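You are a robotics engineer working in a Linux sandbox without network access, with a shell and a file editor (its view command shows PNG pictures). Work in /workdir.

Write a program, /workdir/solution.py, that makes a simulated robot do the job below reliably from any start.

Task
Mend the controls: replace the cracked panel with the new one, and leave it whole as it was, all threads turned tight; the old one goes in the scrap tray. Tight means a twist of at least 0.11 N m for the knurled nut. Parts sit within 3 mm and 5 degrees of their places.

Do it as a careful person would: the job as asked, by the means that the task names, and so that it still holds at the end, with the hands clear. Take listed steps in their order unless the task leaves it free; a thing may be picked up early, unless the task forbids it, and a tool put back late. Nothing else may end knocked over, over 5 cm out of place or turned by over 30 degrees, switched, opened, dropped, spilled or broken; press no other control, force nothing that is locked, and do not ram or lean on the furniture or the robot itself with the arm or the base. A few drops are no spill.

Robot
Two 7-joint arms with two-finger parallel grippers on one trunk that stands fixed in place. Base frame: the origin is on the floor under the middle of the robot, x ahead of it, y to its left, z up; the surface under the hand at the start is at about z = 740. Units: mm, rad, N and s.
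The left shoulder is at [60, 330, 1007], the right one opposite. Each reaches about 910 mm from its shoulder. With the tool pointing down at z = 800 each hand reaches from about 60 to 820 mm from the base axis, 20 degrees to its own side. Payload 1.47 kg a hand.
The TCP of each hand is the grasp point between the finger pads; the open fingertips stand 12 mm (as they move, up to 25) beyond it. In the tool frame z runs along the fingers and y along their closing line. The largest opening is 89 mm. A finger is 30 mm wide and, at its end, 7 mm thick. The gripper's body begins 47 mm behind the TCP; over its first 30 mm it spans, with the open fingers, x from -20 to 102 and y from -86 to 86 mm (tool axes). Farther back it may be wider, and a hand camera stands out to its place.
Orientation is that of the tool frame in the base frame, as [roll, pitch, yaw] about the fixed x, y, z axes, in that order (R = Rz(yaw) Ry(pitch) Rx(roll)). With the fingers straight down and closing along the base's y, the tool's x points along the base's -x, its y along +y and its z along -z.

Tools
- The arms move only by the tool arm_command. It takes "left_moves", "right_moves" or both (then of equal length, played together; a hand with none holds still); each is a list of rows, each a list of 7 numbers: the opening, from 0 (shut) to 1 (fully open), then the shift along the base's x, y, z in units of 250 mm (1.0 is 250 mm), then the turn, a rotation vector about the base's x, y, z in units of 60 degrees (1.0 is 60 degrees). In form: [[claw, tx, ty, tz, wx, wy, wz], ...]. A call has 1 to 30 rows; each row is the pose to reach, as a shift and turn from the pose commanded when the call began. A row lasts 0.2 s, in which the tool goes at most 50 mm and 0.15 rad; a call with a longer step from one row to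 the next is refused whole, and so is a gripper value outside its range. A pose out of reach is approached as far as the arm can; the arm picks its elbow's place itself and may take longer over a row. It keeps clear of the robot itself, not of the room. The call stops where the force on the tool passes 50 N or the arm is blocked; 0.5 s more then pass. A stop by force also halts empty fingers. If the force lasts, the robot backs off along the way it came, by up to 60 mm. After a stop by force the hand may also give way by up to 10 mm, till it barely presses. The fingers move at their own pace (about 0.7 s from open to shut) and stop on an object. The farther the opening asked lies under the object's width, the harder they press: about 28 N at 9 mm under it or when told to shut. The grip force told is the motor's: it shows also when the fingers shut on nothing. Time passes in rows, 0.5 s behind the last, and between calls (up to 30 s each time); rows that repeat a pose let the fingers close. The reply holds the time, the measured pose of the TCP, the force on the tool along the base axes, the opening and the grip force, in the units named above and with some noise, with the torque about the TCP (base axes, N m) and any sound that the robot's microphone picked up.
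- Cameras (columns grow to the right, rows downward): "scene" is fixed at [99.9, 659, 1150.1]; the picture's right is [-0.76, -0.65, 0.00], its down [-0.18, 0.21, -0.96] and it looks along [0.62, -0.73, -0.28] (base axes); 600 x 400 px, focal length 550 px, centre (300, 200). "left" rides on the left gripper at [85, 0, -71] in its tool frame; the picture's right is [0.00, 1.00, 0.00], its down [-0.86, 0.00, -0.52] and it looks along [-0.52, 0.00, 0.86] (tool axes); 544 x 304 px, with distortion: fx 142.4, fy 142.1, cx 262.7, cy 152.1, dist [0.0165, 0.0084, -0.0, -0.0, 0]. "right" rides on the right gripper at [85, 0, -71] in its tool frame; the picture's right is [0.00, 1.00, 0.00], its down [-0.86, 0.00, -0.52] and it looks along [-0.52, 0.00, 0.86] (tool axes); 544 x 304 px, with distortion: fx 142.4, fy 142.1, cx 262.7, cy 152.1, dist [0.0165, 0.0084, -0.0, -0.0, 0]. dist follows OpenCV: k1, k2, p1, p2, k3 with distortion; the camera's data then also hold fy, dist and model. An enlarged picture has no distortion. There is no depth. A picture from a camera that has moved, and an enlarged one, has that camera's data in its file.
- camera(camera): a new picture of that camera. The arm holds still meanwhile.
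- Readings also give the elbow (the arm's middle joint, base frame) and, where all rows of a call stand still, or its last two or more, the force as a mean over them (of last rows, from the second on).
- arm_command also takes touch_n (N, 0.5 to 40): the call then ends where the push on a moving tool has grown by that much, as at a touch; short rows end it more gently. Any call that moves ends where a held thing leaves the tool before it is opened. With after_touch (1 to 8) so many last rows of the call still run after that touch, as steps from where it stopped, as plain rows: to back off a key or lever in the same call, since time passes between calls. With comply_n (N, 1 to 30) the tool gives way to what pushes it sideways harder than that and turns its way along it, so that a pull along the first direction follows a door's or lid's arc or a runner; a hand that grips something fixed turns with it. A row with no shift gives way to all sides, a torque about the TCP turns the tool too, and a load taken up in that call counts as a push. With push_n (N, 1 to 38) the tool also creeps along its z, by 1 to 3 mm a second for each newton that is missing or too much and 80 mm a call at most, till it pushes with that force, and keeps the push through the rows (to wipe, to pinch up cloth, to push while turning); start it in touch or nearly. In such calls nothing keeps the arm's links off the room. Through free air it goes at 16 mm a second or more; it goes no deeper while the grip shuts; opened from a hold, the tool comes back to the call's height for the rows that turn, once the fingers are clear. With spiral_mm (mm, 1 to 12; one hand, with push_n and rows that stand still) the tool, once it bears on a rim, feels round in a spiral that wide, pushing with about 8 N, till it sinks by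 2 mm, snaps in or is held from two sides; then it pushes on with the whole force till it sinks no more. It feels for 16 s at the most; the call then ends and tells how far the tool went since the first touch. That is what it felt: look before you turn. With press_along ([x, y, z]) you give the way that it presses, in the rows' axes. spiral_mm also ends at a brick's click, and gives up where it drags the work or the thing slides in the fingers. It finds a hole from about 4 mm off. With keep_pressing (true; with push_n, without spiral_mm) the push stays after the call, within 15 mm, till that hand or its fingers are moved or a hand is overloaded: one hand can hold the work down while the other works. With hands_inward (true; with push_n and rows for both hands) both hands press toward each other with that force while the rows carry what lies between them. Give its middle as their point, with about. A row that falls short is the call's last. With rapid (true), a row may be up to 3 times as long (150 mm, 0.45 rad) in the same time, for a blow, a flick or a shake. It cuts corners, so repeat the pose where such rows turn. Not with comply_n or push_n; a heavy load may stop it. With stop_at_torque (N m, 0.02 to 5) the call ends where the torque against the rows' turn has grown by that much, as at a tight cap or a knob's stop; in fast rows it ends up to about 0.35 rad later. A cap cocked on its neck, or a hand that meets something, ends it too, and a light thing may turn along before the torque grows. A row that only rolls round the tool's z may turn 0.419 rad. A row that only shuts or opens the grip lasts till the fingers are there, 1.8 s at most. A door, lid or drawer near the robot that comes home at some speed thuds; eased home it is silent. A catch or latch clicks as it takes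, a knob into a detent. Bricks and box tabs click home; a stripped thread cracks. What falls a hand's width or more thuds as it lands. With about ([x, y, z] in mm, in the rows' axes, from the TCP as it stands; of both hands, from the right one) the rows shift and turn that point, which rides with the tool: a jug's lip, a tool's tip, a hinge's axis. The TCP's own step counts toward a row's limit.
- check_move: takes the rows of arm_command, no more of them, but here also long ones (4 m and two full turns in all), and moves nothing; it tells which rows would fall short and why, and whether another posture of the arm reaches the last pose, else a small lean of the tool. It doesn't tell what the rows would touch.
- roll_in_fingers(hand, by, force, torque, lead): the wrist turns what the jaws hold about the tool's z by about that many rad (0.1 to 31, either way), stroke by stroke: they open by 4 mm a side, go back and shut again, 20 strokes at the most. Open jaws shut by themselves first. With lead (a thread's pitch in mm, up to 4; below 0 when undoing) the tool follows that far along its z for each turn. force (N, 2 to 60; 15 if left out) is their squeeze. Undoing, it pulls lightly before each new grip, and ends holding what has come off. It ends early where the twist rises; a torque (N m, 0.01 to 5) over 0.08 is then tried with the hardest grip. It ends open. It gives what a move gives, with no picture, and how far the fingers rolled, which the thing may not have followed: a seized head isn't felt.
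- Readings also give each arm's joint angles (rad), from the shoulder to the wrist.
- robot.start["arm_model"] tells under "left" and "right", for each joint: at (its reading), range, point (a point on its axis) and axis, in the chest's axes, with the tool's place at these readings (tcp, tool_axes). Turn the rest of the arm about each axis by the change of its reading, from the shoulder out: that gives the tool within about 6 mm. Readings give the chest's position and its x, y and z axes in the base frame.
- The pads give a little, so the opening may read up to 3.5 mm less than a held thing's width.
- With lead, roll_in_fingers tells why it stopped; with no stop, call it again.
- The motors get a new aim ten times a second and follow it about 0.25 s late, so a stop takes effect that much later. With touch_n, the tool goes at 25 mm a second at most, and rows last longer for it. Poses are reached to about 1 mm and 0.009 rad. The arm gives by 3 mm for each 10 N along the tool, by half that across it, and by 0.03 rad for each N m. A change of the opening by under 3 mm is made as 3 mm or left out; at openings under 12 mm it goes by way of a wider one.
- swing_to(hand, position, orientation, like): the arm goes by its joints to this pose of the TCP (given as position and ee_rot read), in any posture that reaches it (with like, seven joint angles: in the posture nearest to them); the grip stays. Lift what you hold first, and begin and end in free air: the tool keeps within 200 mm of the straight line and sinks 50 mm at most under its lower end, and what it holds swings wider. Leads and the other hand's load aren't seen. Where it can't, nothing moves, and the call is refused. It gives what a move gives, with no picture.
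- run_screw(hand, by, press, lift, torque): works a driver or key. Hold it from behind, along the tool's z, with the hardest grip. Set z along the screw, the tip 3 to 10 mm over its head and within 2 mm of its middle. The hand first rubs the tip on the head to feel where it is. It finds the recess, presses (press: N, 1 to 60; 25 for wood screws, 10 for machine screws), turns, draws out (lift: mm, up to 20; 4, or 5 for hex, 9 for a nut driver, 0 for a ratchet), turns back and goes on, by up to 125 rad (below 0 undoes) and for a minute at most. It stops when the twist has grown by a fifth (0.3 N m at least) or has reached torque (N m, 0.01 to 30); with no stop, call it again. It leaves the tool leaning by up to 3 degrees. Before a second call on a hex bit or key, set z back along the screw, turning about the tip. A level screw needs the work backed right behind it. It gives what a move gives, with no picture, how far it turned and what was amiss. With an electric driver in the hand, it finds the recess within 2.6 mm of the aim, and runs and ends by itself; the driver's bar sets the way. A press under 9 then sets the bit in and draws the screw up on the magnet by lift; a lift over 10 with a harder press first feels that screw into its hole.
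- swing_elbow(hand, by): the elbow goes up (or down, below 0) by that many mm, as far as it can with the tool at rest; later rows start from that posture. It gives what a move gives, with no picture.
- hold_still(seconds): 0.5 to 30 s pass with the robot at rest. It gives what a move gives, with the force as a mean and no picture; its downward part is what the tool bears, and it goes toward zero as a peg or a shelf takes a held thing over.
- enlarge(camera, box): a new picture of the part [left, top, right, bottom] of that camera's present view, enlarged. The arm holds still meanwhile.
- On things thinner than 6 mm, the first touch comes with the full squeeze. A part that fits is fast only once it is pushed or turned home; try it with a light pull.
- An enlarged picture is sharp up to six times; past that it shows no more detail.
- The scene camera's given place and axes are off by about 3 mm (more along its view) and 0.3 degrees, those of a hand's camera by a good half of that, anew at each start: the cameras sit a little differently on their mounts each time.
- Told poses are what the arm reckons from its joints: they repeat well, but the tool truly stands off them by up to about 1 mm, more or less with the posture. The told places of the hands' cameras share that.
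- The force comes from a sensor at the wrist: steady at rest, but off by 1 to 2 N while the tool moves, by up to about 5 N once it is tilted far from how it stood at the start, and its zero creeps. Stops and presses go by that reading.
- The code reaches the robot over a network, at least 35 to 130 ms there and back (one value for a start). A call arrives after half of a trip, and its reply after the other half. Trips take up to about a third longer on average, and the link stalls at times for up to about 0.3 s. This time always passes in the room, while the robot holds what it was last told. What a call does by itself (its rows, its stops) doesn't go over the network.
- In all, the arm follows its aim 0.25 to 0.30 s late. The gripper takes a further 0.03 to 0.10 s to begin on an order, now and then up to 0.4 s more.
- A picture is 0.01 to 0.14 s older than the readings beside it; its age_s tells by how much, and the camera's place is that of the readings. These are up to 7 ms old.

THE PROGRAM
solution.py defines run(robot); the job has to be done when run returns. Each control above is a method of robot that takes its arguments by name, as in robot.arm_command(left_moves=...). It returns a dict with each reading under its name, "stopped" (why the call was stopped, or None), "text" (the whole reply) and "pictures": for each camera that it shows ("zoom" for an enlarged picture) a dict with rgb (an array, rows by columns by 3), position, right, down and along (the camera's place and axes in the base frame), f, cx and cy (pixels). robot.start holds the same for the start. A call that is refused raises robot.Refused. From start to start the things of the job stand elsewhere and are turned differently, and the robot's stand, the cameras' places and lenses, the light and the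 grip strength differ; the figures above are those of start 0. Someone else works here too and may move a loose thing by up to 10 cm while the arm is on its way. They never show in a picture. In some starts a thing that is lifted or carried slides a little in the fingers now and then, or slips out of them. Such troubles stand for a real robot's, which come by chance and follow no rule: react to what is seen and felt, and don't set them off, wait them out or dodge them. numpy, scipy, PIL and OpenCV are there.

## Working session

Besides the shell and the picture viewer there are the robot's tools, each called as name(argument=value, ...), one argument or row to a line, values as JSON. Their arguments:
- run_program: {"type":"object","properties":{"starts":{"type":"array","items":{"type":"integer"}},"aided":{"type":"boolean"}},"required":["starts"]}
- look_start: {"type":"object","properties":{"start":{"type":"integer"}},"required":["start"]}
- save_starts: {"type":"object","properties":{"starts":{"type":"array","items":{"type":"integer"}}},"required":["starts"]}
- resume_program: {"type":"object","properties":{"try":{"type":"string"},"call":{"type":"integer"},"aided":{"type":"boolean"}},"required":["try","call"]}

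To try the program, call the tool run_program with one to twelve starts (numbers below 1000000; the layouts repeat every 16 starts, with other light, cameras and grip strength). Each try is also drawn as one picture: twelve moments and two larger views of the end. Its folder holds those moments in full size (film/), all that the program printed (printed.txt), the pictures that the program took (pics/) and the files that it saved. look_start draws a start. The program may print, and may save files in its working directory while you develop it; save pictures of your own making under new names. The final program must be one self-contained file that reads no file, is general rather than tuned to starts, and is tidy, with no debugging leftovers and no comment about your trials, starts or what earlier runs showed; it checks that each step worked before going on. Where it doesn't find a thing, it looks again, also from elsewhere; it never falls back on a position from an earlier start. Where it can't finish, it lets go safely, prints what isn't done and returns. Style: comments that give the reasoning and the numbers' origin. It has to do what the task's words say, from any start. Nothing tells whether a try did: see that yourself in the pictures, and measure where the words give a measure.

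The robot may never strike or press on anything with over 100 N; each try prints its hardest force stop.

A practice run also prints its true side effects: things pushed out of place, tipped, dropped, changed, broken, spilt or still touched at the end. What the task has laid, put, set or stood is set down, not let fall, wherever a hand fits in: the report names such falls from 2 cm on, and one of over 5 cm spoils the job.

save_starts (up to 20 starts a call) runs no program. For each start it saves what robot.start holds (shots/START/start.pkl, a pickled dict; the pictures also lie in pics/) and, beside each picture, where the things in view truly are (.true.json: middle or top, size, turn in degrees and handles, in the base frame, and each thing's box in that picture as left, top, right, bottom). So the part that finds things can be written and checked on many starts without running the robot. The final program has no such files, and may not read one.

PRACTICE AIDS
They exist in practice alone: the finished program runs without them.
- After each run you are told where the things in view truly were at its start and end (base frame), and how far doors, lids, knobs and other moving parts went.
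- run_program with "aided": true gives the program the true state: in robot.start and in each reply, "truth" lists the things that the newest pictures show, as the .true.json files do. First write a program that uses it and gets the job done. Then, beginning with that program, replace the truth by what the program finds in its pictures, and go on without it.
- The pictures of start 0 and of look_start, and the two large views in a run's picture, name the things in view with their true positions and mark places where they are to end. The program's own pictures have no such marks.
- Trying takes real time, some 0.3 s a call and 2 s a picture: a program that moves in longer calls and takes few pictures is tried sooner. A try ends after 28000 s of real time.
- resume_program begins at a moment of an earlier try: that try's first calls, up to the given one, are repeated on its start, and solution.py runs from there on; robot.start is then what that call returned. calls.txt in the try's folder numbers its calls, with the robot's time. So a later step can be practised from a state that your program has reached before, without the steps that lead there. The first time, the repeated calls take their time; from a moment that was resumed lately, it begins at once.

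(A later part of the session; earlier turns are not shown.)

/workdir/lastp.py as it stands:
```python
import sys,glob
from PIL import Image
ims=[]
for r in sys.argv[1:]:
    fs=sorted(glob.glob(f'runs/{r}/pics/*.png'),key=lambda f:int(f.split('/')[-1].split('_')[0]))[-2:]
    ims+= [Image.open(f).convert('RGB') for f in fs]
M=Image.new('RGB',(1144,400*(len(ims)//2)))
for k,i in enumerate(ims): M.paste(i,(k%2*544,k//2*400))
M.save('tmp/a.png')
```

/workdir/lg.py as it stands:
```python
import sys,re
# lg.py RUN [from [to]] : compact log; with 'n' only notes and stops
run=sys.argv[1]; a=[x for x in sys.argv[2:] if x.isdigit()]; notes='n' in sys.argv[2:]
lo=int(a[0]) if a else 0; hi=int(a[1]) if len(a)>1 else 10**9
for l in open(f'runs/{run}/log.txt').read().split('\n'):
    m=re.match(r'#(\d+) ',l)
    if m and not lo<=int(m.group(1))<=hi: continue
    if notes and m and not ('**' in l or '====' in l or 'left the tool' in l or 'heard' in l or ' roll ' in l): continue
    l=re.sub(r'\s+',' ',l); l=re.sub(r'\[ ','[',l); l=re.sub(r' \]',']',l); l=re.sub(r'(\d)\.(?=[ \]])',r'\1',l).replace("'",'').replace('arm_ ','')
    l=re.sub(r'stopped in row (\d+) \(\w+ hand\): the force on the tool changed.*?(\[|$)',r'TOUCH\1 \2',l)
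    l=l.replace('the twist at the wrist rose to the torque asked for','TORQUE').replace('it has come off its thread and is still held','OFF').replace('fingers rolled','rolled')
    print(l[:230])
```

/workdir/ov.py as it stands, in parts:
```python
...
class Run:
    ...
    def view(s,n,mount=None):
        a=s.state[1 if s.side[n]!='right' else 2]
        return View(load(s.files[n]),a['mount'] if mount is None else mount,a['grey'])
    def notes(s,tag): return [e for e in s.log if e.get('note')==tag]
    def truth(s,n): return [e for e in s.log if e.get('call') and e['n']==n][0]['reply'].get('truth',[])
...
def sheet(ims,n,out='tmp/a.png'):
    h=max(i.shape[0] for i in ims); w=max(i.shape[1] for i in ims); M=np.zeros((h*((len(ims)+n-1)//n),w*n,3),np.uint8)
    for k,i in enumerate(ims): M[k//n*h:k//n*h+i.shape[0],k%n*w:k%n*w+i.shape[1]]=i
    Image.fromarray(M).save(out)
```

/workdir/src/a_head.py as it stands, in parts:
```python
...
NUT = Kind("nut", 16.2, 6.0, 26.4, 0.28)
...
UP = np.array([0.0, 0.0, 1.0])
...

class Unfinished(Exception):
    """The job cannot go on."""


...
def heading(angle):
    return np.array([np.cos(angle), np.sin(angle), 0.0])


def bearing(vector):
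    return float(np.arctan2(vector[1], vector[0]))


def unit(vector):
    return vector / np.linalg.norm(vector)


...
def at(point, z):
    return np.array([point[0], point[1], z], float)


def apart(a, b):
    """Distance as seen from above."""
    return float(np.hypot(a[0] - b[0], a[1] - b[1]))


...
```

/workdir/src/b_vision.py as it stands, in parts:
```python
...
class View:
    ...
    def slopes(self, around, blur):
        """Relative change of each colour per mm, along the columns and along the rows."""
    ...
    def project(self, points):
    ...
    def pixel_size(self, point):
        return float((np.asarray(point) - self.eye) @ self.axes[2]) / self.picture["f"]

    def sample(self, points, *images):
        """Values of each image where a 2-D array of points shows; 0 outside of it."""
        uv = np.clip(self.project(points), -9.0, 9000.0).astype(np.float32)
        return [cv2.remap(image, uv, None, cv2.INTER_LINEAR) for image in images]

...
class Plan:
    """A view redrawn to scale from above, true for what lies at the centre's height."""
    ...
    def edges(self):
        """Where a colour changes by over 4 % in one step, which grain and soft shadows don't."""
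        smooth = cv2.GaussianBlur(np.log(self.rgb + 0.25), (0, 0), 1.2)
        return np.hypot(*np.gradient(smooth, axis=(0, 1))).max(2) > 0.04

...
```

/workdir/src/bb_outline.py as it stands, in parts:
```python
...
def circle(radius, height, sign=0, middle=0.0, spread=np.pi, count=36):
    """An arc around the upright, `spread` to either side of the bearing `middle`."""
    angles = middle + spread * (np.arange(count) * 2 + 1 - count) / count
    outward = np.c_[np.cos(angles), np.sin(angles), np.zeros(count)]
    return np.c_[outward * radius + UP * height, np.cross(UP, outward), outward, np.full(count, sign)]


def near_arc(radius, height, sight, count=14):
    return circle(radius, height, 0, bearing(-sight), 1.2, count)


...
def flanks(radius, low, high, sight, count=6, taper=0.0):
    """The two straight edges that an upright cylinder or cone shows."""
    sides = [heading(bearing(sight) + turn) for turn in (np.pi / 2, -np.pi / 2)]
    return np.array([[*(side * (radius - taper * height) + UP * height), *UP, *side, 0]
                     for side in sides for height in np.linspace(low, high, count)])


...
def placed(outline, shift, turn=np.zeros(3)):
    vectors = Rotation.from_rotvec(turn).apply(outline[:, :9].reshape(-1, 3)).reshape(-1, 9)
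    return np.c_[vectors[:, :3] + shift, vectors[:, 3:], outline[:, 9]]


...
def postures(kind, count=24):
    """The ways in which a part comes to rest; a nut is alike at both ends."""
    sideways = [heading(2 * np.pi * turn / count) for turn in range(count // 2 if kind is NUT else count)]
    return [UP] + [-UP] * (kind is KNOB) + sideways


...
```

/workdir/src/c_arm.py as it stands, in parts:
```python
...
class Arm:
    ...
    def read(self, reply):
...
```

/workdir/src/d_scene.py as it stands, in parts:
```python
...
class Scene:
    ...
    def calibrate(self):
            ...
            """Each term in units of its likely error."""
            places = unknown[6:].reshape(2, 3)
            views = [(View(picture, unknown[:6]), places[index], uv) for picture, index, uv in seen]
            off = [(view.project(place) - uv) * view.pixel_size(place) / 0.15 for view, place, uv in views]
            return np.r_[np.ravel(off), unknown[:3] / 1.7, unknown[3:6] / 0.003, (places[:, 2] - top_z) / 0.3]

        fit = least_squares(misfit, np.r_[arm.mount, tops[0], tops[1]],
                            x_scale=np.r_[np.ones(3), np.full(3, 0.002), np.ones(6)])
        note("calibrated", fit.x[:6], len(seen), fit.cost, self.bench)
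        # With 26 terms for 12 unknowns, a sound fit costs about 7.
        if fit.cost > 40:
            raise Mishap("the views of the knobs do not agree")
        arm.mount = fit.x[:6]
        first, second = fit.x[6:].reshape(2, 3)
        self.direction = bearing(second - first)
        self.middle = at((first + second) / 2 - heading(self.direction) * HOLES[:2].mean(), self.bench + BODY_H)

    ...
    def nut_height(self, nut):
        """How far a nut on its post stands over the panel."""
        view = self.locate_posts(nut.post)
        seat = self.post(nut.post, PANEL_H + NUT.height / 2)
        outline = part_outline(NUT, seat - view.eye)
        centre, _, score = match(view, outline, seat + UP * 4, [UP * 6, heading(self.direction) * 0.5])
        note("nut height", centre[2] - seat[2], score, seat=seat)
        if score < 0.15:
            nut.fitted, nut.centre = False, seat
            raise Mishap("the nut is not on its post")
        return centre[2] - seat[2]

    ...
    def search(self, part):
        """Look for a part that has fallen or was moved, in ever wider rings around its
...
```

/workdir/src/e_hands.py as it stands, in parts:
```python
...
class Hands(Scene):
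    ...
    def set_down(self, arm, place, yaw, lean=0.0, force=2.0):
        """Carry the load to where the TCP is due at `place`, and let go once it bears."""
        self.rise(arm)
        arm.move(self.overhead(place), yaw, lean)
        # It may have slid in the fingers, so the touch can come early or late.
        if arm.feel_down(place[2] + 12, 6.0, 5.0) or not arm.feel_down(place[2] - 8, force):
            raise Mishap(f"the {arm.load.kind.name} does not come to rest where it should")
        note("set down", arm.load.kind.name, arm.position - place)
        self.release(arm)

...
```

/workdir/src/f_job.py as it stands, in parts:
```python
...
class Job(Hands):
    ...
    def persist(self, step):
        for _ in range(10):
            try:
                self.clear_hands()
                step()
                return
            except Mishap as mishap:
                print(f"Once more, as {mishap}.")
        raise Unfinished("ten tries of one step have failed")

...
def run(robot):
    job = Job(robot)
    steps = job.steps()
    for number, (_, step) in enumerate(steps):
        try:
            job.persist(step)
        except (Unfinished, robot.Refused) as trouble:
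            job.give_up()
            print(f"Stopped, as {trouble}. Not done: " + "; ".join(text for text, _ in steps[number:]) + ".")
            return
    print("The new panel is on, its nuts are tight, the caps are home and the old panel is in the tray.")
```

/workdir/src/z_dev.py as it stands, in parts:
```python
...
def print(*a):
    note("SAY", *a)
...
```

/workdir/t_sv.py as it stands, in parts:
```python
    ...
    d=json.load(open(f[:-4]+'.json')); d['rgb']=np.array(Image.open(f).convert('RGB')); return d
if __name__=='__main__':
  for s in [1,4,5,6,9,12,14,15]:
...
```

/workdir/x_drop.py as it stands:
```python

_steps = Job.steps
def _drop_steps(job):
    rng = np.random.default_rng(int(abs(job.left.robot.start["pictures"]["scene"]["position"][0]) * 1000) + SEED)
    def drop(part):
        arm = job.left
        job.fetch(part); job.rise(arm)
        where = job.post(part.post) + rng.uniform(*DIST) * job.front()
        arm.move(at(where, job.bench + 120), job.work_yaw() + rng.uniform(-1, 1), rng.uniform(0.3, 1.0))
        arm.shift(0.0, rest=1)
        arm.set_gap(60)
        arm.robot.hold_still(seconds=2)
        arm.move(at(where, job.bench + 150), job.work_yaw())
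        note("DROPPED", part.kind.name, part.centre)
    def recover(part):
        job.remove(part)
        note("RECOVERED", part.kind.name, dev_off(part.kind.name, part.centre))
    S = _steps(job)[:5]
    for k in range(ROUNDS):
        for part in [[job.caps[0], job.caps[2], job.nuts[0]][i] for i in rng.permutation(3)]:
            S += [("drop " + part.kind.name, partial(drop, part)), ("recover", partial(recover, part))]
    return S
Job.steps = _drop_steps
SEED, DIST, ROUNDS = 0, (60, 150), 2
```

```bash
cd /workdir && cat > lgd.py <<'E'
import sys,re,subprocess
# lgd.py RUN lo hi : notes only, shortened; tiles and false examines are counted
out=subprocess.run(['python','lg.py',*sys.argv[1:],'n'],capture_output=True,text=True).stdout
tiles=0; false=[]; seen={}
for l in out.split('\n'):
    if any(k in l for k in (' roll ','** posts','heard: pop','heard: thud','File ','~~~','nut height','calibrated','Traceback','job.persist','raise ','====','set down')) or not l.strip(): continue
    if '** tile' in l: tiles+=1; continue
    m=re.search(r'examine .*\] (-?[\d.]+) off\[(\S+) (\S+)',l)
    if m and abs(float(m.group(2)))+abs(float(m.group(3)))>8: false.append(m.group(1)[1:4]); continue
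    if 'stands' in l and 'tilt0' in l and float(re.search(r'\] (\S+) off',l).group(1))>.4: continue
    l=re.sub(r'(\d+\.\d)\d(?=[ \]])',r'\1',l) if 'examine' in l else l
    l=re.sub(r'examine (\D+) \[.*?\] ',r'examine \1 ',l,count=1)
    l=l.replace('** ','').replace('Once more, as ','')
    if 'SAY' in l:
        k=l.split(' ',1)[1]; seen[k]=seen.get(k,0)+1
    if tiles>1 or false: l+=f' (tiles {tiles}, false {" ".join(sorted(false)[::-1][:4])} n={len(false)})'
    tiles=0; false=[]
    if max(seen.values(),default=0)>3 and 'Unfinished' not in l: continue
    if 'RECOVERED' in l: seen={}
    print(l[:170])
E
for s in 3 4 6 7 9; do echo "== $s"; python lgd.py 019_start$s 90 720; done
```

```text
== 3
#120 DROPPED knob [516.63 73.32 843.75]
#128 examine knob [505.2 49.9 748.1] [0 0 1] 0.765 off[0.2 -1.1 -0.9] tilt0 yaw-91
#145 RECOVERED knob off[-0.9 -1.3 -0.2] tilt0 yaw-92
#160 DROPPED nut [469.4 79.92 843.46]
#191 SAY the fingers met something on their way to the nut. (tiles 3, false .39 .36 .35 .32 n=5)
#216 SAY the jaws did not get the nut. (tiles 1, false .28 .21 .14 n=3)
#232 SAY the jaws did not get the nut. (tiles 1, false .31 n=1)
#244 SAY the fingers met something on their way to the nut. (tiles 1, false .31 n=1)
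#256 SAY the fingers met something on their way to the nut. (tiles 1, false .33 n=1)
<run_path>.Unfinished: ten tries of one step have failed
== 4
#114 DROPPED knob [505.22 65.27 843.22]
#122 examine knob [567.3 100.4 742.4] [0.5 0.8 0] 0.266 off[4.3 2.5 -8.6] tilt88 yaw-123
#150 examine knob [562.1 97.6 750.9] [-0.8 0.5 0] 0.572 off[-0.8 -0.3 -0.1] tilt88 yaw-123 (tiles 4, false .27 .23 .23 .18 n=4)
#160 497.3 l 12 [-128.4 17.72 0.28] p=[478.5 112.7 856.8] yaw=119.2 t=[7 1] f=[-0.2 -0.6 0.2] gap=0.0 stopped in row 6 (left hand): the held thing left the tool; the comm
#160 SAY the knob slipped out of the fingers.
#167 examine knob [510.6 131.9 750.3] [0 0 1] 0.753 off[-0.4 -1 1.3] tilt0 yaw-138
#180 RECOVERED knob off[0.3 -0.3 -0.4] tilt0 yaw-123
#194 DROPPED switch tip [547.22 191.33 844.5]
#203 examine switch tip [456.1 204.6 746.4] [0.9 -0.2 0] 0.750 off[0.2 -0.4 0.4] tilt90 yaw-104 (tiles 2, false  n=0)
#225 examine switch tip [426.8 110.8 746.6] [-0.0 1 0] 0.742 off[-0.1 -0.1 0.7] tilt88 yaw8
#249 examine switch tip [438.9 119.7 746.3] [0.1 0.9 0] 0.746 off[-0.1 -0.3 0.3] tilt90 yaw173
#272 examine switch tip [439.8 119.3 750.9] [0 0 1] 0.757 off[-0.1 -0.7 0.9] tilt0 yaw112
#279 SAY the jaws did not get the switch tip.
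#299 examine switch tip [374.0 97.4 751.4] [0 0 1] 0.756 off[-0.9 -0.6 1.4] tilt0 yaw112 (tiles 2, false .41 .39 n=2)
#314 RECOVERED switch tip off[-0.6 -1.1 0.1] tilt0 yaw112
#329 DROPPED nut [543.01 72.29 838.27]
#337 examine nut [575.3 50.2 742.9] [0 0 1] 0.582 off[-0.6 -0.7 -0] tilt0 yaw-147
#352 RECOVERED nut off[0.1 -0.7 -0.4] tilt0 yaw-178
#365 DROPPED nut [524.51 73.65 843.76]
#377 SAY the fingers met something on their way to the nut. (tiles 1, false .29 n=1)
#394 SAY the jaws did not get the nut. (tiles 1, false .34 n=1)
#409 SAY the fingers met something on their way to the nut. (tiles 1, false .30 n=1)
 step() (tiles 1, false .39 .21 .19 .17 n=4)
 job.remove(part)
 self.fetch(part)
 self.turn_over(part)
 offset = self.pick(part)
<run_path>.Unfinished: the nut lies out of reach
== 6
#110 DROPPED switch tip [398.45 234.86 846.64]
#119 examine switch tip [261.5 213.4 746.2] [0.5 -0.8 0] 0.710 off[0.6 -0.6 0.3] tilt90 yaw-146 (tiles 2, false  n=0)
#140 examine switch tip [323.8 170.9 746.6] [-0.0 1 0] 0.709 off[-0.2 -1 0.7] tilt88 yaw4
#163 examine switch tip [324.0 170.0 750.7] [0 0 1] 0.730 off[0.1 -1 0.8] tilt0 yaw-61
#178 RECOVERED switch tip off[-0.4 -0.7 0.8] tilt0 yaw-61
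#192 DROPPED nut [441.98 116.2 843.08]
#200 examine nut [510.8 63.6 743.8] [0 0 1] 0.642 off[-0.2 -0.3 0.9] tilt0 yaw-169
#204 SAY the fingers met something on their way to the nut.
#214 examine nut [510.5 63.5 744.7] [0 0 1] 0.663 off[-0.5 -0.5 1.8] tilt0 yaw-169
#218 SAY the fingers met something on their way to the nut.
#228 examine nut [511.0 63.5 743.4] [0 0 1] 0.667 off[0.1 -0.5 0.5] tilt0 yaw-169
#232 SAY the fingers met something on their way to the nut.
#242 examine nut [510.8 63.4 743.3] [0 0 1] 0.677 off[-0.1 -0.5 0.4] tilt0 yaw-169
<run_path>.Unfinished: ten tries of one step have failed
== 7
#119 DROPPED nut [485.12 20.22 838.65]
#127 examine nut [531.2 14.5 747.5] [0.9 0.4 0] 0.334 off[0.2 -0.5 -0.5] tilt90 yaw-63
#148 examine nut [378.0 59.4 745.6] [-0.1 0.9 0] 0.399 off[0 -0.5 -2.4] tilt90 yaw9
#176 examine nut [376.4 59.8 744.6] [0 0 1] 0.477 off[-0.5 -0.2 1.7] tilt0 yaw-62
#191 RECOVERED nut off[-0.6 -0.4 0.1] tilt0 yaw-59
#209 DROPPED switch tip [489.92 147.7 847.38]
#221 examine switch tip [513.2 59.5 746.7] [0.7 -0.6 0] 0.709 off[-0.8 -0.5 0.7] tilt90 yaw-131 (tiles 3, false  n=0)
#241 examine switch tip [377.9 58.3 746.5] [-0.1 0.9 0] 0.722 off[-0 -0.7 0.5] tilt88 yaw9
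#268 examine switch tip [377.9 56.2 751.1] [0 0 1] 0.747 off[-0.1 -0.7 1.2] tilt0 yaw42
#284 RECOVERED switch tip off[-0.6 -1 0.6] tilt0 yaw41
#301 DROPPED knob [517.53 41.07 845.41]
#311 examine knob [431.8 46.0 751.6] [0.6 -0.7 0] 0.718 off[-0.2 -1 0.7] tilt88 yaw37 (tiles 2, false  n=0)
#332 examine knob [378.4 58.0 750.7] [-0.1 0.9 0] 0.596 off[0.4 -1 -0.2] tilt88 yaw-172
#354 examine knob [378.4 56.8 749.2] [0 0 1] 0.768 off[-0.6 -1.2 0.2] tilt0 yaw172
#371 RECOVERED knob off[-0.3 -0.9 0.1] tilt0 yaw171
#387 DROPPED knob [475.11 20.25 842.67]
#421 examine knob [574.3 -54.2 751.0] [0.3 0.9 0] 0.652 off[-0.7 -0.2 0.1] tilt88 yaw-20 (tiles 8, false .29 .29 .26 n=3)
#424 SAY the fingers met something on their way to the knob.
#433 examine knob [573.9 -54.1 751.7] [0.3 0.9 0] 0.626 off[-1 -0.1 0.7] tilt88 yaw-20
#437 SAY the fingers met something on their way to the knob.
#447 examine knob [574.3 -54.1 751.3] [0.3 0.9 0] 0.668 off[-0.6 -0.2 0.3] tilt88 yaw-20
#451 SAY the fingers met something on their way to the knob.
#461 examine knob [573.8 -53.9 752.4] [0.3 0.9 0] 0.654 off[-1.1 0 1.4] tilt88 yaw-20
<run_path>.Unfinished: ten tries of one step have failed
== 9
#131 DROPPED knob [468.52 25.5 846.81]
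#171 examine knob [386.8 180.2 753.0] [-1 0.0 0] 0.688 off[-0.2 -0.8 2] tilt88 yaw-94 (tiles 7, false .29 .28 .19 .17 n=5)
#198 examine knob [379.6 56.9 754.1] [0.0 -1 0] 0.539 off[0.6 -1.1 3.2] tilt88 yaw-170
#226 examine knob [380.5 57.0 751.3] [0.0 -1 0] 0.678 off[0.6 -1 0.3] tilt88 yaw8
#254 examine knob [379.1 58.7 750.9] [-0.0 1 0] 0.586 off[1.1 0.7 -0.1] tilt88 yaw-172
#277 examine knob [379.4 57.2 749.8] [0 0 1] 0.767 off[0.4 -0.8 0.8] tilt0 yaw-158
#293 RECOVERED knob off[1.3 -0.7 0.1] tilt0 yaw-158
#308 DROPPED nut [456.94 24.22 839.7]
#316 examine nut [464.1 25.3 762.0] [0 0 1] 0.470 off[0.2 -0.6 1] tilt0 yaw-99
#333 RECOVERED nut off[0.5 -0.2 0.1] tilt0 yaw-105
#335 stands switch tip [9.93 -6.96] 0.022 off[-69.4 -1.1 0.6] tilt0 yaw-90
#343 examine switch tip [508.7 142.4 751.7] [0 0 1] 0.708 off[0.8 -0.6 1.8] tilt0 yaw-90
#357 DROPPED switch tip [464.44 137.43 848.29]
#415 examine switch tip [285.6 104.4 746.8] [0.9 0.4 0] 0.739 off[0.6 -0.5 0.8] tilt90 yaw-65 (tiles 10, false .39 .39 .38 .38 n=8)
#437 examine switch tip [375.5 73.9 746.5] [-0.1 0.9 0] 0.724 off[0.6 -0.1 0.6] tilt90 yaw8
#460 examine switch tip [376.4 72.4 751.3] [0 0 1] 0.746 off[0.5 -0.6 1.4] tilt0 yaw-53
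#475 RECOVERED switch tip off[0.1 -0.6 0.6] tilt0 yaw-53
#495 DROPPED nut [509.01 39.59 840.87]
#510 SAY the jaws did not get the nut. (tiles 1, false .40 n=1)
#531 SAY the jaws did not get the nut. (tiles 1, false .35 n=1)
#552 SAY the fingers met something on their way to the nut. (tiles 1, false .32 .19 .10 n=3)
#565 SAY the fingers met something on their way to the nut. (tiles 1, false .34 n=1)
#578 SAY the fingers met something on their way to the nut. (tiles 1, false .34 n=1)
#597 SAY the jaws did not get the nut. (tiles 1, false .34 n=1)
<run_path>.Unfinished: ten tries of one step have failed
```

```bash
cd /workdir && python dist.py 016; python dist.py 018; python dist.py 019 | cut -c1-400; for r in 016_start5 016_start11 016_start2; do echo == $r; grep -n -B3 "left the tool" runs/$r/log.txt | cut -c1-210 | sed 's/  */ /g'; done
```

```text
016_start1 
016_start2 #147 LEFT-TOOL
016_start3 
016_start4 
016_start5 #124 LEFT-TOOL
016_start7 
016_start8 #220 slide knurled nut [-0. -0.  0.] tilt 10; #224 slide knurled nut [ 0. -0.  1.] tilt 5
016_start10 
016_start11 #97 LEFT-TOOL
016_start12 #193 slide knurled nut [-0.  0.  0.] tilt 5; #202 slide knurled nut [-0.  1. -0.] tilt 0
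016_start13 
016_start14 #132 slide knurled nut [-0. -1.  4.] tilt 0
018_start1 
018_start2 
018_start5 #37 LEFT-TOOL
018_start13 
019_start0 #113 slide switch tip [-1. -0.  0.] tilt 41; #212 LEFT-TOOL; #262 slide switch tip [-1. -0. -1.] tilt 2; #300 slide knurled nut [0. 0. 0.] tilt 21; #339 slide black knob [ 1. -1. -0.] tilt 56; #510 slide knurled nut [ 0. -0.  0.] tilt 26; #552 slide switch tip [0. 0. 0.] tilt 33
019_start3 #116 slide black knob [-1.  0.  0.] tilt 32; #156 slide knurled nut [ 1.  0. -0.] tilt 48
019_start4 #110 slide black knob [-0. -0.  0.] tilt 33; #160 LEFT-TOOL; #190 slide switch tip [ 0. -1. -0.] tilt 30; #237 slide switch tip [-0. -1. -0.] tilt 2; #260 slide switch tip [ 1. -0.  1.] tilt 1; #325 slide knurled nut [-1. -0. -1.] tilt 23; #361 slide knurled nut [-1.  0.  0.] tilt 48
019_start6 #106 slide switch tip [-0. -0.  1.] tilt 40; #151 slide switch tip [0. 1. 1.] tilt 3; #188 slide knurled nut [-1.  1.  0.] tilt 43
019_start7 #72 slide switch tip [-0. -1.  4.] tilt 2; #115 slide knurled nut [-0.  0.  0.] tilt 27; #164 slide knurled nut [-0. -1.  1.] tilt 1; #205 slide switch tip [-0. -0.  0.] tilt 44; #256 slide switch tip [-0.  1. -0.] tilt 2; #297 slide black knob [-0.  1. -0.] tilt 38; #342 slide black knob [-0. -0.  0.] tilt 1; #383 slide black knob [-0.  0. -0.] tilt 23
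019_start9 #127 slide black knob [-0.  0.  0.] tilt 45; #265 slide black knob [ 1.  0. -0.] tilt 2; #304 slide knurled nut [ 1. -0.  0.] tilt 28; #353 slide switch tip [-0. -1.  0.] tilt 49; #448 slide switch tip [-1. -0.  0.] tilt 2; #491 slide knurled nut [-1. -1. -1.] tilt 33
== 016_start5
145-#121 729.6 roll l {'by': -31.0, 'lead': -1.25, 'force': 25, 'torque': 0.5} p=[620.3 202.7 830.3] yaw=-1.7 t=[-2. 4.] f=[-0.1 -0.2 -0.6] gap=15.6 it has come off its thread and is still held ['fingers rol
146-#122 732.1 arm_ l 9 [ 0. 0. 18.] p=[620.3 202.4 847.9] yaw=-1.7 t=[-2. 4.] f=[-0.4 -0.1 -0.6] gap=15.6 
147-#123 733.5 arm_ l 4 [ 0. 0. 17.08] p=[620.2 202.7 865. ] yaw=-1.7 t=[-2. 4.] f=[-0.1 -0.3 -0.3] gap=15.6 
148:#124 736.6 arm_ l 25 [-188.2 38.71 -0.02] p=[510.8 225.3 864.8] yaw=-95.7 t=[ 0. -2.] f=[ 0.2 0.1 -0.5] gap=0.0 stopped in row 13 (left hand): the held thing left the tool; the commanded pose is now 
== 016_start11
111-#95 336.5 arm_ l 23 [-157.63 -87.32 0.28] p=[428.1 -43. 864.9] yaw=-171.8 t=[ 1. -4.] f=[ 0.7 -0.5 0. ] gap=15.7 
112-#96 enlarge {'camera': 'left', 'box': [217, 145, 307, 196]}
113-#96 ** held nut [ 0.57 -0.74 0. ] 0.447 [-0.55 -0.73 0.99] -3.82 0.476
114:#97 338.2 arm_ l 6 [ -1.03 0.48 -88.62] p=[426.1 -43. 776.1] yaw=-171.9 t=[2. 4.] f=[ 0.8 -0.6 0.2] gap=0.0 stopped in row 6 (left hand): the held thing left the tool; the commanded pose is now the mea
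== 016_start2
173-#144 781.0 arm_ r 4 [-0.26 -0.32 0.1 ] p=[528. 49.1 805.7] yaw=-82.4 t=[-1. -0.] f=[-0.1 0. -0.2] gap=54.8 
174-#145 782.4 arm_ r 4 [ 0.18 -0.04 -0.51] p=[528.1 48.8 804.6] yaw=-82.4 t=[-1. -0.] f=[-0.2 0.2 0. ] gap=54.8 
175-#146 783.8 arm_ r 3 [0. 0. 0.] {'comply_n': 2} p=[528.6 48.9 804.9] yaw=-82.4 t=[-1. -0.] f=[0. 0. 0.1] gap=42.0 
176:#147 786.5 arm_ r 17 [ 0. 0. 34.] {'comply_n': 2} p=[528.3 48.9 824.7] yaw=-82.3 t=[1. 2.] f=[-2.4 -1.4 2.6] gap=6.0 stopped in row 11 (right hand): the held thing left the tool; the commanded pose is no
```

```bash
cd /workdir && python lastp.py 019_start0 019_start3 019_start6 019_start7 && python -c "
from PIL import Image
im=Image.open('tmp/a.png'); print(im.size)"
```

```text
(1144, 1600)
```

View /workdir/tmp/a.png

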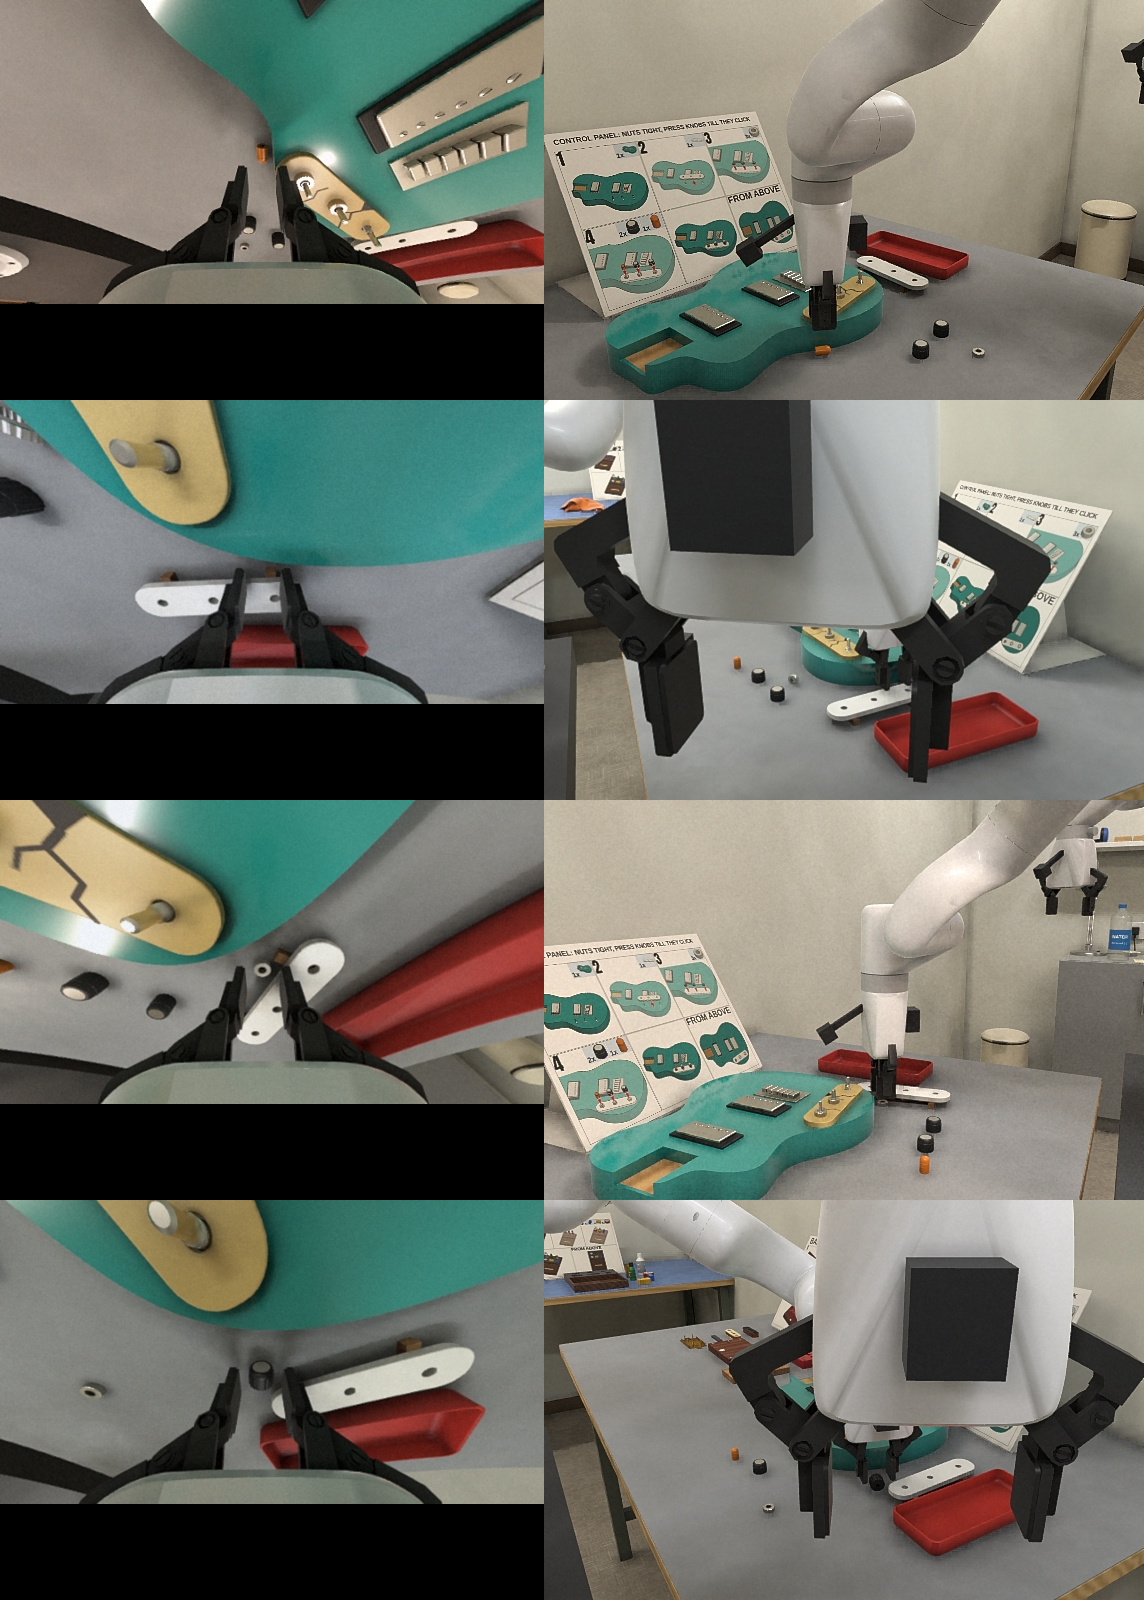

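```bash
cd /workdir && cat > t6.py <<'E'
from ov import *
ims=[]
for name in ['019_start3','019_start4','019_start7','019_start9']:
    R=Run(name); k=0; seen=[]
    for e in R.notes('examine'):
        kn,guess,centre,axis,score,off=e['a']
        if kn!='nut' or score<0.3 or any(np.linalg.norm(centre-s)<10 for s in seen): continue
        seen.append(centre)
        ns=[n for n in R.files if n<=e['n']][-2:]
        print(len(ims)//2,name,e['n'],centre.round(),axis,round(score,2),off)
        for n in ns:
            v=R.view(n); uv=v.project(centre); im=v.picture['rgb']; r=int(22/v.pixel_size(centre))
            c=cv2.getRectSubPix(im,(2*r,2*r),tuple(map(float,uv))); ims.append(cv2.resize(c,(140,140),interpolation=cv2.INTER_CUBIC))
sheet(ims,8)
E
python t6.py; python lg.py 019_start3 160 190 n | cut -c1-170;  python lg.py 019_start9 495 510 n | cut -c1-170
```

```text
0 019_start3 168 [446. 135. 756.] [0. 0. 1.] 0.39 off[-48.3  32.1   8. ] tilt90 yaw-42
1 019_start3 172 [456.  64. 756.] [0. 0. 1.] 0.37 off[-38.2 -38.5   7.7] tilt90 yaw-42
2 019_start3 188 [526.  -2. 739.] [-0.26  0.97  0.  ] 0.33 off[  31.8 -104.7   -9.2] tilt90 yaw-42
3 019_start3 226 [509.  -7. 764.] [-0.34  0.94  0.  ] 0.31 off[  15.1 -109.6   16.2] tilt90 yaw-42
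4 019_start3 277 [525.  -3. 756.] [0. 1. 0.] 0.33 off[  30.8 -105.8    8.4] tilt90 yaw-42
5 019_start3 321 [624.   2. 758.] [0. 1. 0.] 0.33 off[  45.8 -147.9  -33.4] tilt0 yaw-90
6 019_start4 337 [575.  50. 743.] [0. 0. 1.] 0.58 off[-0.6 -0.7 -0. ] tilt0 yaw-147
7 019_start4 387 [629. -13. 773.] [0.34 0.94 0.  ] 0.35 off[ 42.  -99.7  24.6] tilt90 yaw77
8 019_start4 404 [644. -61. 758.] [0.26 0.97 0.  ] 0.3 off[  56.8 -147.5    9.8] tilt90 yaw77
9 019_start4 431 [655. -64. 744.] [0.26 0.97 0.  ] 0.4 off[  67.6 -151.4   -3.9] tilt90 yaw77
10 019_start7 127 [531.  15. 748.] [0.91 0.42 0.  ] 0.33 off[ 0.2 -0.5 -0.5] tilt90 yaw-63
11 019_start7 148 [378.  59. 746.] [-0.17  0.98  0.  ] 0.4 off[ 0.  -0.5 -2.4] tilt90 yaw9
12 019_start9 316 [464.  25. 762.] [0. 0. 1.] 0.47 off[ 0.2 -0.6  1. ] tilt0 yaw-99
13 019_start9 503 [568.   9. 795.] [0.5  0.87 0.  ] 0.41 off[-10.2 -93.3   4.3] tilt0 yaw-90
14 019_start9 520 [599.  15. 787.] [-0.5   0.87  0.  ] 0.36 off[ 21.  -87.1  -4.4] tilt0 yaw-90
#160 ** DROPPED nut [469.4 79.92 843.46]
#160 ==== 8 recover
#164 ** tile nut [469.4 79.92] [[0.470 [456 65 748]] [0.420 [453 124 748]] [0.420 [436 126 792]]] 19
#168 ** examine nut [452.54 124.49 747.84] [445.74 135.13 756.01] [0 0 1] 0.392 off[-48.3 32.1 8] tilt90 yaw-42
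#172 ** examine nut [452.24 50.91 747.84] [455.81 64.48 755.73] [0 0 1] 0.369 off[-38.2 -38.5 7.7] tilt90 yaw-42
#176 ** examine nut [472.09 94.43 791.84] [455.84 84.07 802.24] [0.82 0.57 0] 0.255 off[-38.2 -18.9 54.2] tilt90 yaw-42
#180 ** examine nut [448.07 71.81 747.84] [455.55 63.92 756.04] [0 0 1] 0.354 off[-38.4 -39.1 8] tilt90 yaw-42
#182 ** tile nut [373.4 79.92] [[0.380 [421 56 792]] [0.380 [422 56 792]] [0.350 [417 124 792]]] 3
#184 ** tile nut [469.4 -16.08] [[0.610 [502 -4 792]] [0.550 [496 -4 792]] [0.540 [520 -3 748]]] 9
#188 ** examine nut [502.07 -3.8 791.84] [525.77 -1.69 738.81] [-0.26 0.97 0] 0.329 off[31.8 -104.7 -9.2] tilt90 yaw-42
Traceback (most recent call last):
 File "solution.py", line 1386, in run
 job.persist(step)
 ~~~~~~~~~~~^^^^^^
 File "solution.py", line 1287, in persist
 raise Unfinished("ten tries of one step have failed")
<run_path>.Unfinished: ten tries of one step have failed

#495 ** DROPPED nut [509.01 39.59 840.87]
#495 ==== 12 recover
#499 ** tile nut [509.01 39.59] [[0.450 [460 22 748]] [0.360 [559 9 792]] [0.290 [551 14 792]]] 16
#503 ** examine nut [558.85 8.85 792.08] [567.79 8.69 795.29] [0.5 0.87 0] 0.405 off[-10.2 -93.3 4.3] tilt0 yaw-90
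#510 ** SAY Once more, as the jaws did not get the nut.
Traceback (most recent call last):
 File "solution.py", line 1386, in run
 job.persist(step)
 ~~~~~~~~~~~^^^^^^
 File "solution.py", line 1287, in persist
 raise Unfinished("ten tries of one step have failed")
<run_path>.Unfinished: ten tries of one step have failed
```

View /workdir/tmp/a.png

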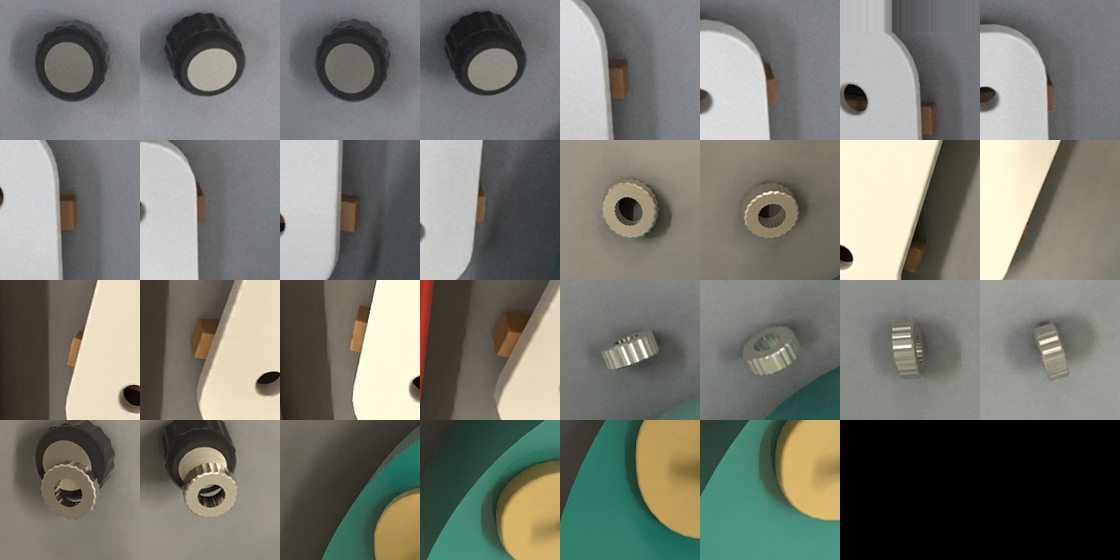

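```bash
cd /workdir
cat > t7.py <<'E'
from ov import *
import time
match=_match=globals()['_match'] if '_match' in globals() else __import__('ov')._match
import ov
def part_outline2(kind, sight, axis=UP):
    turn = np.arccos(axis[2]) * heading(bearing(axis) + np.pi / 2)
    sight = Rotation.from_rotvec(-turn).apply(unit(sight))
    from_top = sight[2] < 0
    face = NUT.height if from_top else 0.0
    pieces = [circle(8.1, face), near_arc(8.2, NUT.height - face, sight, 18)]
    if abs(sight[2])>0.25: pieces.append(circle(4.1, face, count=24))
    if abs(sight[2])<0.85: pieces.append(flanks(8.1,1,5,sight,5))
    return placed(placed(np.concatenate(pieces), -UP * kind.height / 2), 0.0, turn)
def point_shares(view, slopes, outline, places):
    points, tangents, outward, signs = outline[:, :3], outline[:, 3:6], outline[:, 6:9], outline[:, 9]
    there = places.mean(0) + points
    uv = view.project(there)
    along = view.project(there + 0.1 * tangents) - uv
    L=np.linalg.norm(along, axis=1, keepdims=True)
    normals = along[:, ::-1] * [1, -1] / (L + 1e-9)
    normals *= np.sign(((view.project(there + 0.1 * outward) - uv) * normals).sum(1))[:, None]
    nu, nv = normals.T[..., None].astype(np.float32)
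    du, dv = view.sample(places[:, None] + points, *slopes)
    outwards, lengthwise = du * nu + dv * nv, du * nv - dv * nu
    edge, cross = (np.sqrt((values ** 2).mean(-1)) for values in (outwards, lengthwise))
    directed = np.where(signs == 0, edge, -signs * outwards.mean(-1))
    return (directed - cross) / (np.hypot(edge, cross) + 0.08), normals, uv-view.project(places.mean(0)), L[:,0]
def scores(S,normals,rel,L):
    out={'mean':S.mean(1)}
    ang=np.arctan2(normals[:,1],normals[:,0])
    for nm,a in (('n',ang),('p',np.arctan2(rel[:,1],rel[:,0]))):
        W=np.maximum(np.cos(a[:,None]-np.arange(8)*np.pi/4),0)**4*L[:,None]; W/=W.sum(0)+1e-9
        sec=np.sort(S@W,axis=1)
        out[nm+'all']=sec.mean(1); out[nm+'low4']=sec[:,:4].mean(1); out[nm+'min']=sec[:,0]
    return out
if __name__=='__main__':
  res=[]
  for name in ['019_start3','019_start4','019_start7','019_start9','019_start0','019_start6']:
    R=Run(name); done=[]
    for e in R.notes('tile'):
        tile=e['k']['tile']; n=e['n']
        T=[t for t in R.truth(n) if 'centre' in t]
        nuts=[t for t in T if 'nut' in t['name'] and apart(t['centre'],tile)<55 and t['centre'][2]<780]
        key=(tuple((tile[:2]/40).round()),len(nuts))
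        if key in done or (not nuts and e['a'][0]!='nut' and len(done)>5): continue
        done.append(key); v=R.view(n)
        small=[np.array(t['centre']) for t in T if t['name'].split()[-1] in('nut','knob','tip')]
        best={}
        for z in (746,790):
          for cx in (-32,0,32):
            for cy in (-32,0,32):
              cell=at(tile+[cx,cy,0],z)
              if Plan(v,cell,16,1.0).edges().sum()<10: continue
              g=np.arange(-16,16.1,0.9); P=cell+np.array([[x,y,0] for x in g for y in g])
              sl=v.slopes(cell,0.45)
              dist=lambda c: np.linalg.norm(np.cross((P-v.eye)/np.linalg.norm(P-v.eye,axis=1,keepdims=True),c-v.eye),axis=1)
              far=np.min([dist(c) for c in small]+[np.full(len(P),99)],axis=0)>20
              for axis in postures(NUT):
                sc=scores(*point_shares(v,sl,part_outline2(NUT,cell-v.eye,axis),P))
                for k,s in sc.items():
                    if far.any(): best['F',k]=max(best.get(('F',k),-1),s[far].max())
                    for i,t in enumerate(nuts):
                        m=dist(np.array(t['centre']))<3
                        if m.any() and z==746: best[i,k]=max(best.get((i,k),-1),s[m].max())
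        K=['mean','nall','nlow4','nmin','pall','plow4','pmin']
        for who in ['F']+list(range(len(nuts))):
            if (who,'mean') in best: res.append((name,n,'F' if who=='F' else 'T%d'%nuts[who]['tilt'],[best[who,k] for k in K]))
  print(K)
  for r in res:
    if r[2]!='F': print(r[0],r[1],r[2],np.array(r[3]))
  F=np.array([r[3] for r in res if r[2]=='F']); print(len(F),'false: max',F.max(0),'p80',np.percentile(F,80,axis=0),'med',np.median(F,axis=0))
E
time python t7.py
```

```text
['mean', 'nall', 'nlow4', 'nmin', 'pall', 'plow4', 'pmin']
019_start3 164 T90 [0.23 0.23 0.2  0.16 0.27 0.2  0.17]
019_start4 333 T0 [0.64 0.64 0.61 0.54 0.64 0.6  0.5 ]
019_start7 123 T90 [0.38 0.37 0.26 0.21 0.39 0.37 0.36]
019_start7 144 T90 [0.25 0.31 0.23 0.18 0.35 0.24 0.19]
019_start9 312 T0 [0.41 0.44 0.3  0.24 0.43 0.29 0.23]
019_start9 387 T0 [0.5  0.49 0.44 0.43 0.5  0.45 0.43]
019_start0 219 T0 [0.61 0.6  0.58 0.54 0.61 0.58 0.56]
019_start0 308 T0 [0.6  0.61 0.57 0.48 0.61 0.55 0.49]
019_start0 389 T0 [0.54 0.54 0.5  0.48 0.54 0.51 0.49]
019_start0 518 T0 [0.53 0.54 0.47 0.38 0.54 0.46 0.39]
019_start6 210 T0 [0.61 0.63 0.53 0.45 0.62 0.52 0.41]
49 false: max [0.48 0.4  0.25 0.21 0.49 0.36 0.25] p80 [0.41 0.3  0.21 0.19 0.4  0.25 0.18] med [0.15 0.19 0.07 0.05 0.17 0.08 0.06]
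real	1m20.749s
user	1m20.922s
sys	0m2.790s
```

```bash
cd /workdir && python - <<'E'
s=open('t7.py').read()
s=s.replace("    if abs(sight[2])<0.85: pieces.append(flanks(8.1,1,5,sight,5))\n","""    if abs(sight[2])<0.85:
        pieces.append(flanks(8.1,1,5,sight,3))
        for h in (1.8,3.0,4.2):
            a=circle(8.1,h,0,bearing(-sight),0.9,KN); a[:,6:9]=a[:,3:6]; a[:,3:6]=UP; pieces.append(a)
""").replace("import time","import time; KN=int(sys.argv[1]); BL=float(sys.argv[2])").replace("v.slopes(cell,0.45)","v.slopes(cell,BL)")
s=s.replace("if key in done or (not nuts and e['a'][0]!='nut' and len(done)>5): continue","if key in done or (not nuts and e['a'][0]!='nut' and len(done)>4): continue")
open('t8.py','w').write(s)
E
(python t8.py 15 0.45 > tmp/o1 &  python t8.py 20 0.3 > tmp/o2; wait); cat tmp/o1 tmp/o2
```

```text
['mean', 'nall', 'nlow4', 'nmin', 'pall', 'plow4', 'pmin']
019_start3 164 T90 [0.3  0.29 0.23 0.16 0.31 0.22 0.17]
019_start4 333 T0 [0.64 0.64 0.61 0.54 0.64 0.6  0.5 ]
019_start7 123 T90 [0.35 0.37 0.3  0.29 0.36 0.33 0.26]
019_start7 144 T90 [0.31 0.36 0.31 0.3  0.39 0.3  0.26]
019_start9 312 T0 [0.41 0.44 0.3  0.24 0.43 0.29 0.23]
019_start9 387 T0 [0.5  0.49 0.44 0.43 0.5  0.45 0.43]
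019_start0 219 T0 [0.61 0.6  0.58 0.54 0.61 0.58 0.56]
019_start0 308 T0 [0.6  0.61 0.57 0.48 0.61 0.55 0.49]
019_start0 389 T0 [0.54 0.54 0.5  0.48 0.54 0.51 0.49]
019_start0 518 T0 [0.53 0.54 0.47 0.38 0.54 0.46 0.39]
019_start6 210 T0 [0.61 0.63 0.53 0.45 0.62 0.52 0.41]
45 false: max [0.27 0.34 0.22 0.21 0.29 0.21 0.2 ] p80 [0.25 0.28 0.2  0.17 0.26 0.16 0.14] med [0.12 0.14 0.04 0.03 0.12 0.05 0.03]
['mean', 'nall', 'nlow4', 'nmin', 'pall', 'plow4', 'pmin']
019_start3 164 T90 [0.3  0.29 0.23 0.16 0.31 0.22 0.17]
019_start4 333 T0 [0.64 0.64 0.61 0.54 0.64 0.6  0.5 ]
019_start7 123 T90 [0.36 0.37 0.31 0.29 0.36 0.33 0.26]
019_start7 144 T90 [0.34 0.36 0.31 0.3  0.41 0.31 0.24]
019_start9 312 T0 [0.4  0.44 0.29 0.21 0.43 0.27 0.18]
019_start9 387 T0 [0.5  0.49 0.44 0.43 0.5  0.45 0.43]
019_start0 219 T0 [0.61 0.6  0.58 0.54 0.61 0.58 0.56]
019_start0 308 T0 [0.6  0.61 0.57 0.48 0.61 0.55 0.48]
019_start0 389 T0 [0.54 0.54 0.5  0.48 0.54 0.51 0.5 ]
019_start0 518 T0 [0.53 0.55 0.48 0.38 0.55 0.46 0.4 ]
019_start6 210 T0 [0.6  0.63 0.53 0.44 0.62 0.52 0.4 ]
45 false: max [0.28 0.35 0.23 0.21 0.28 0.23 0.21] p80 [0.24 0.27 0.19 0.17 0.25 0.18 0.13] med [0.13 0.15 0.05 0.03 0.12 0.06 0.04]
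```

```bash
cd /workdir && cat > t9.py <<'E'
import sys; sys.argv=['',15,0.3]
from t8 import *
ims=[]
for name,n in [('019_start3',164),('019_start7',123),('019_start7',144),('019_start7',125),('019_start7',127),('019_start7',146),('019_start7',148),('019_start4',373)]:
    R=Run(name)
    n=[k for k in R.files if k<=n][-1]; v=R.view(n)
    T=[t for t in R.truth(n) if 'nut' in t['name'] and t.get('tilt',0)>80]
    if not T: print('none',name,n); continue
    c=np.array(T[0]['centre']); g=np.arange(-3,3.1,0.25); P=c+np.array([[x,y,0] for x in g for y in g]); best=(-1,)
    for axis in postures(NUT,72)[1:]:
        o=part_outline2(NUT,c-v.eye,axis); S,*_=point_shares(v,v.slopes(c,0.25),o,P); k=S.mean(1).argmax()
        if S[k].mean()>best[0]: best=(S[k].mean(),o,P[k],S[k])
    print(name,n,round(best[0],2),round(v.pixel_size(c),2),'knurl',best[3][-45:].mean().round(2),'face',best[3][:36].mean().round(2),'far',best[3][36:54].mean().round(2))
    uv=v.project(c); r=int(15/v.pixel_size(c)); k=240/(2*r)
    im=cv2.resize(cv2.getRectSubPix(v.picture['rgb'],(2*r,2*r),tuple(map(float,uv))),(240,240),interpolation=cv2.INTER_CUBIC); ims.append(im.copy())
    for u,s in zip(v.project(best[2]+best[1][:,:3]),best[3]): cv2.circle(im,tuple(int(round(x)) for x in (u-uv)*k+119.5),1,(0,255,0) if s>0.3 else (255,255,0) if s>0 else (255,0,0),-1)
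    ims.append(im)
sheet(ims,4)
E
python t9.py
```

```text
019_start3 164 0.32 0.53 knurl 0.47 face 0.24 far 0.34
019_start7 123 0.39 0.53 knurl 0.36 face 0.25 far 0.55
019_start7 144 0.41 0.5 knurl 0.41 face 0.49 far 0.34
019_start7 125 0.5 0.24 knurl 0.64 face 0.25 far 0.66
019_start7 127 0.37 0.28 knurl 0.46 face 0.26 far 0.43
019_start7 146 0.46 0.24 knurl 0.61 face 0.35 far 0.4
019_start7 148 0.46 0.28 knurl 0.47 face 0.46 far 0.47
019_start4 373 0.46 0.32 knurl 0.66 face 0.48 far 0.5
```

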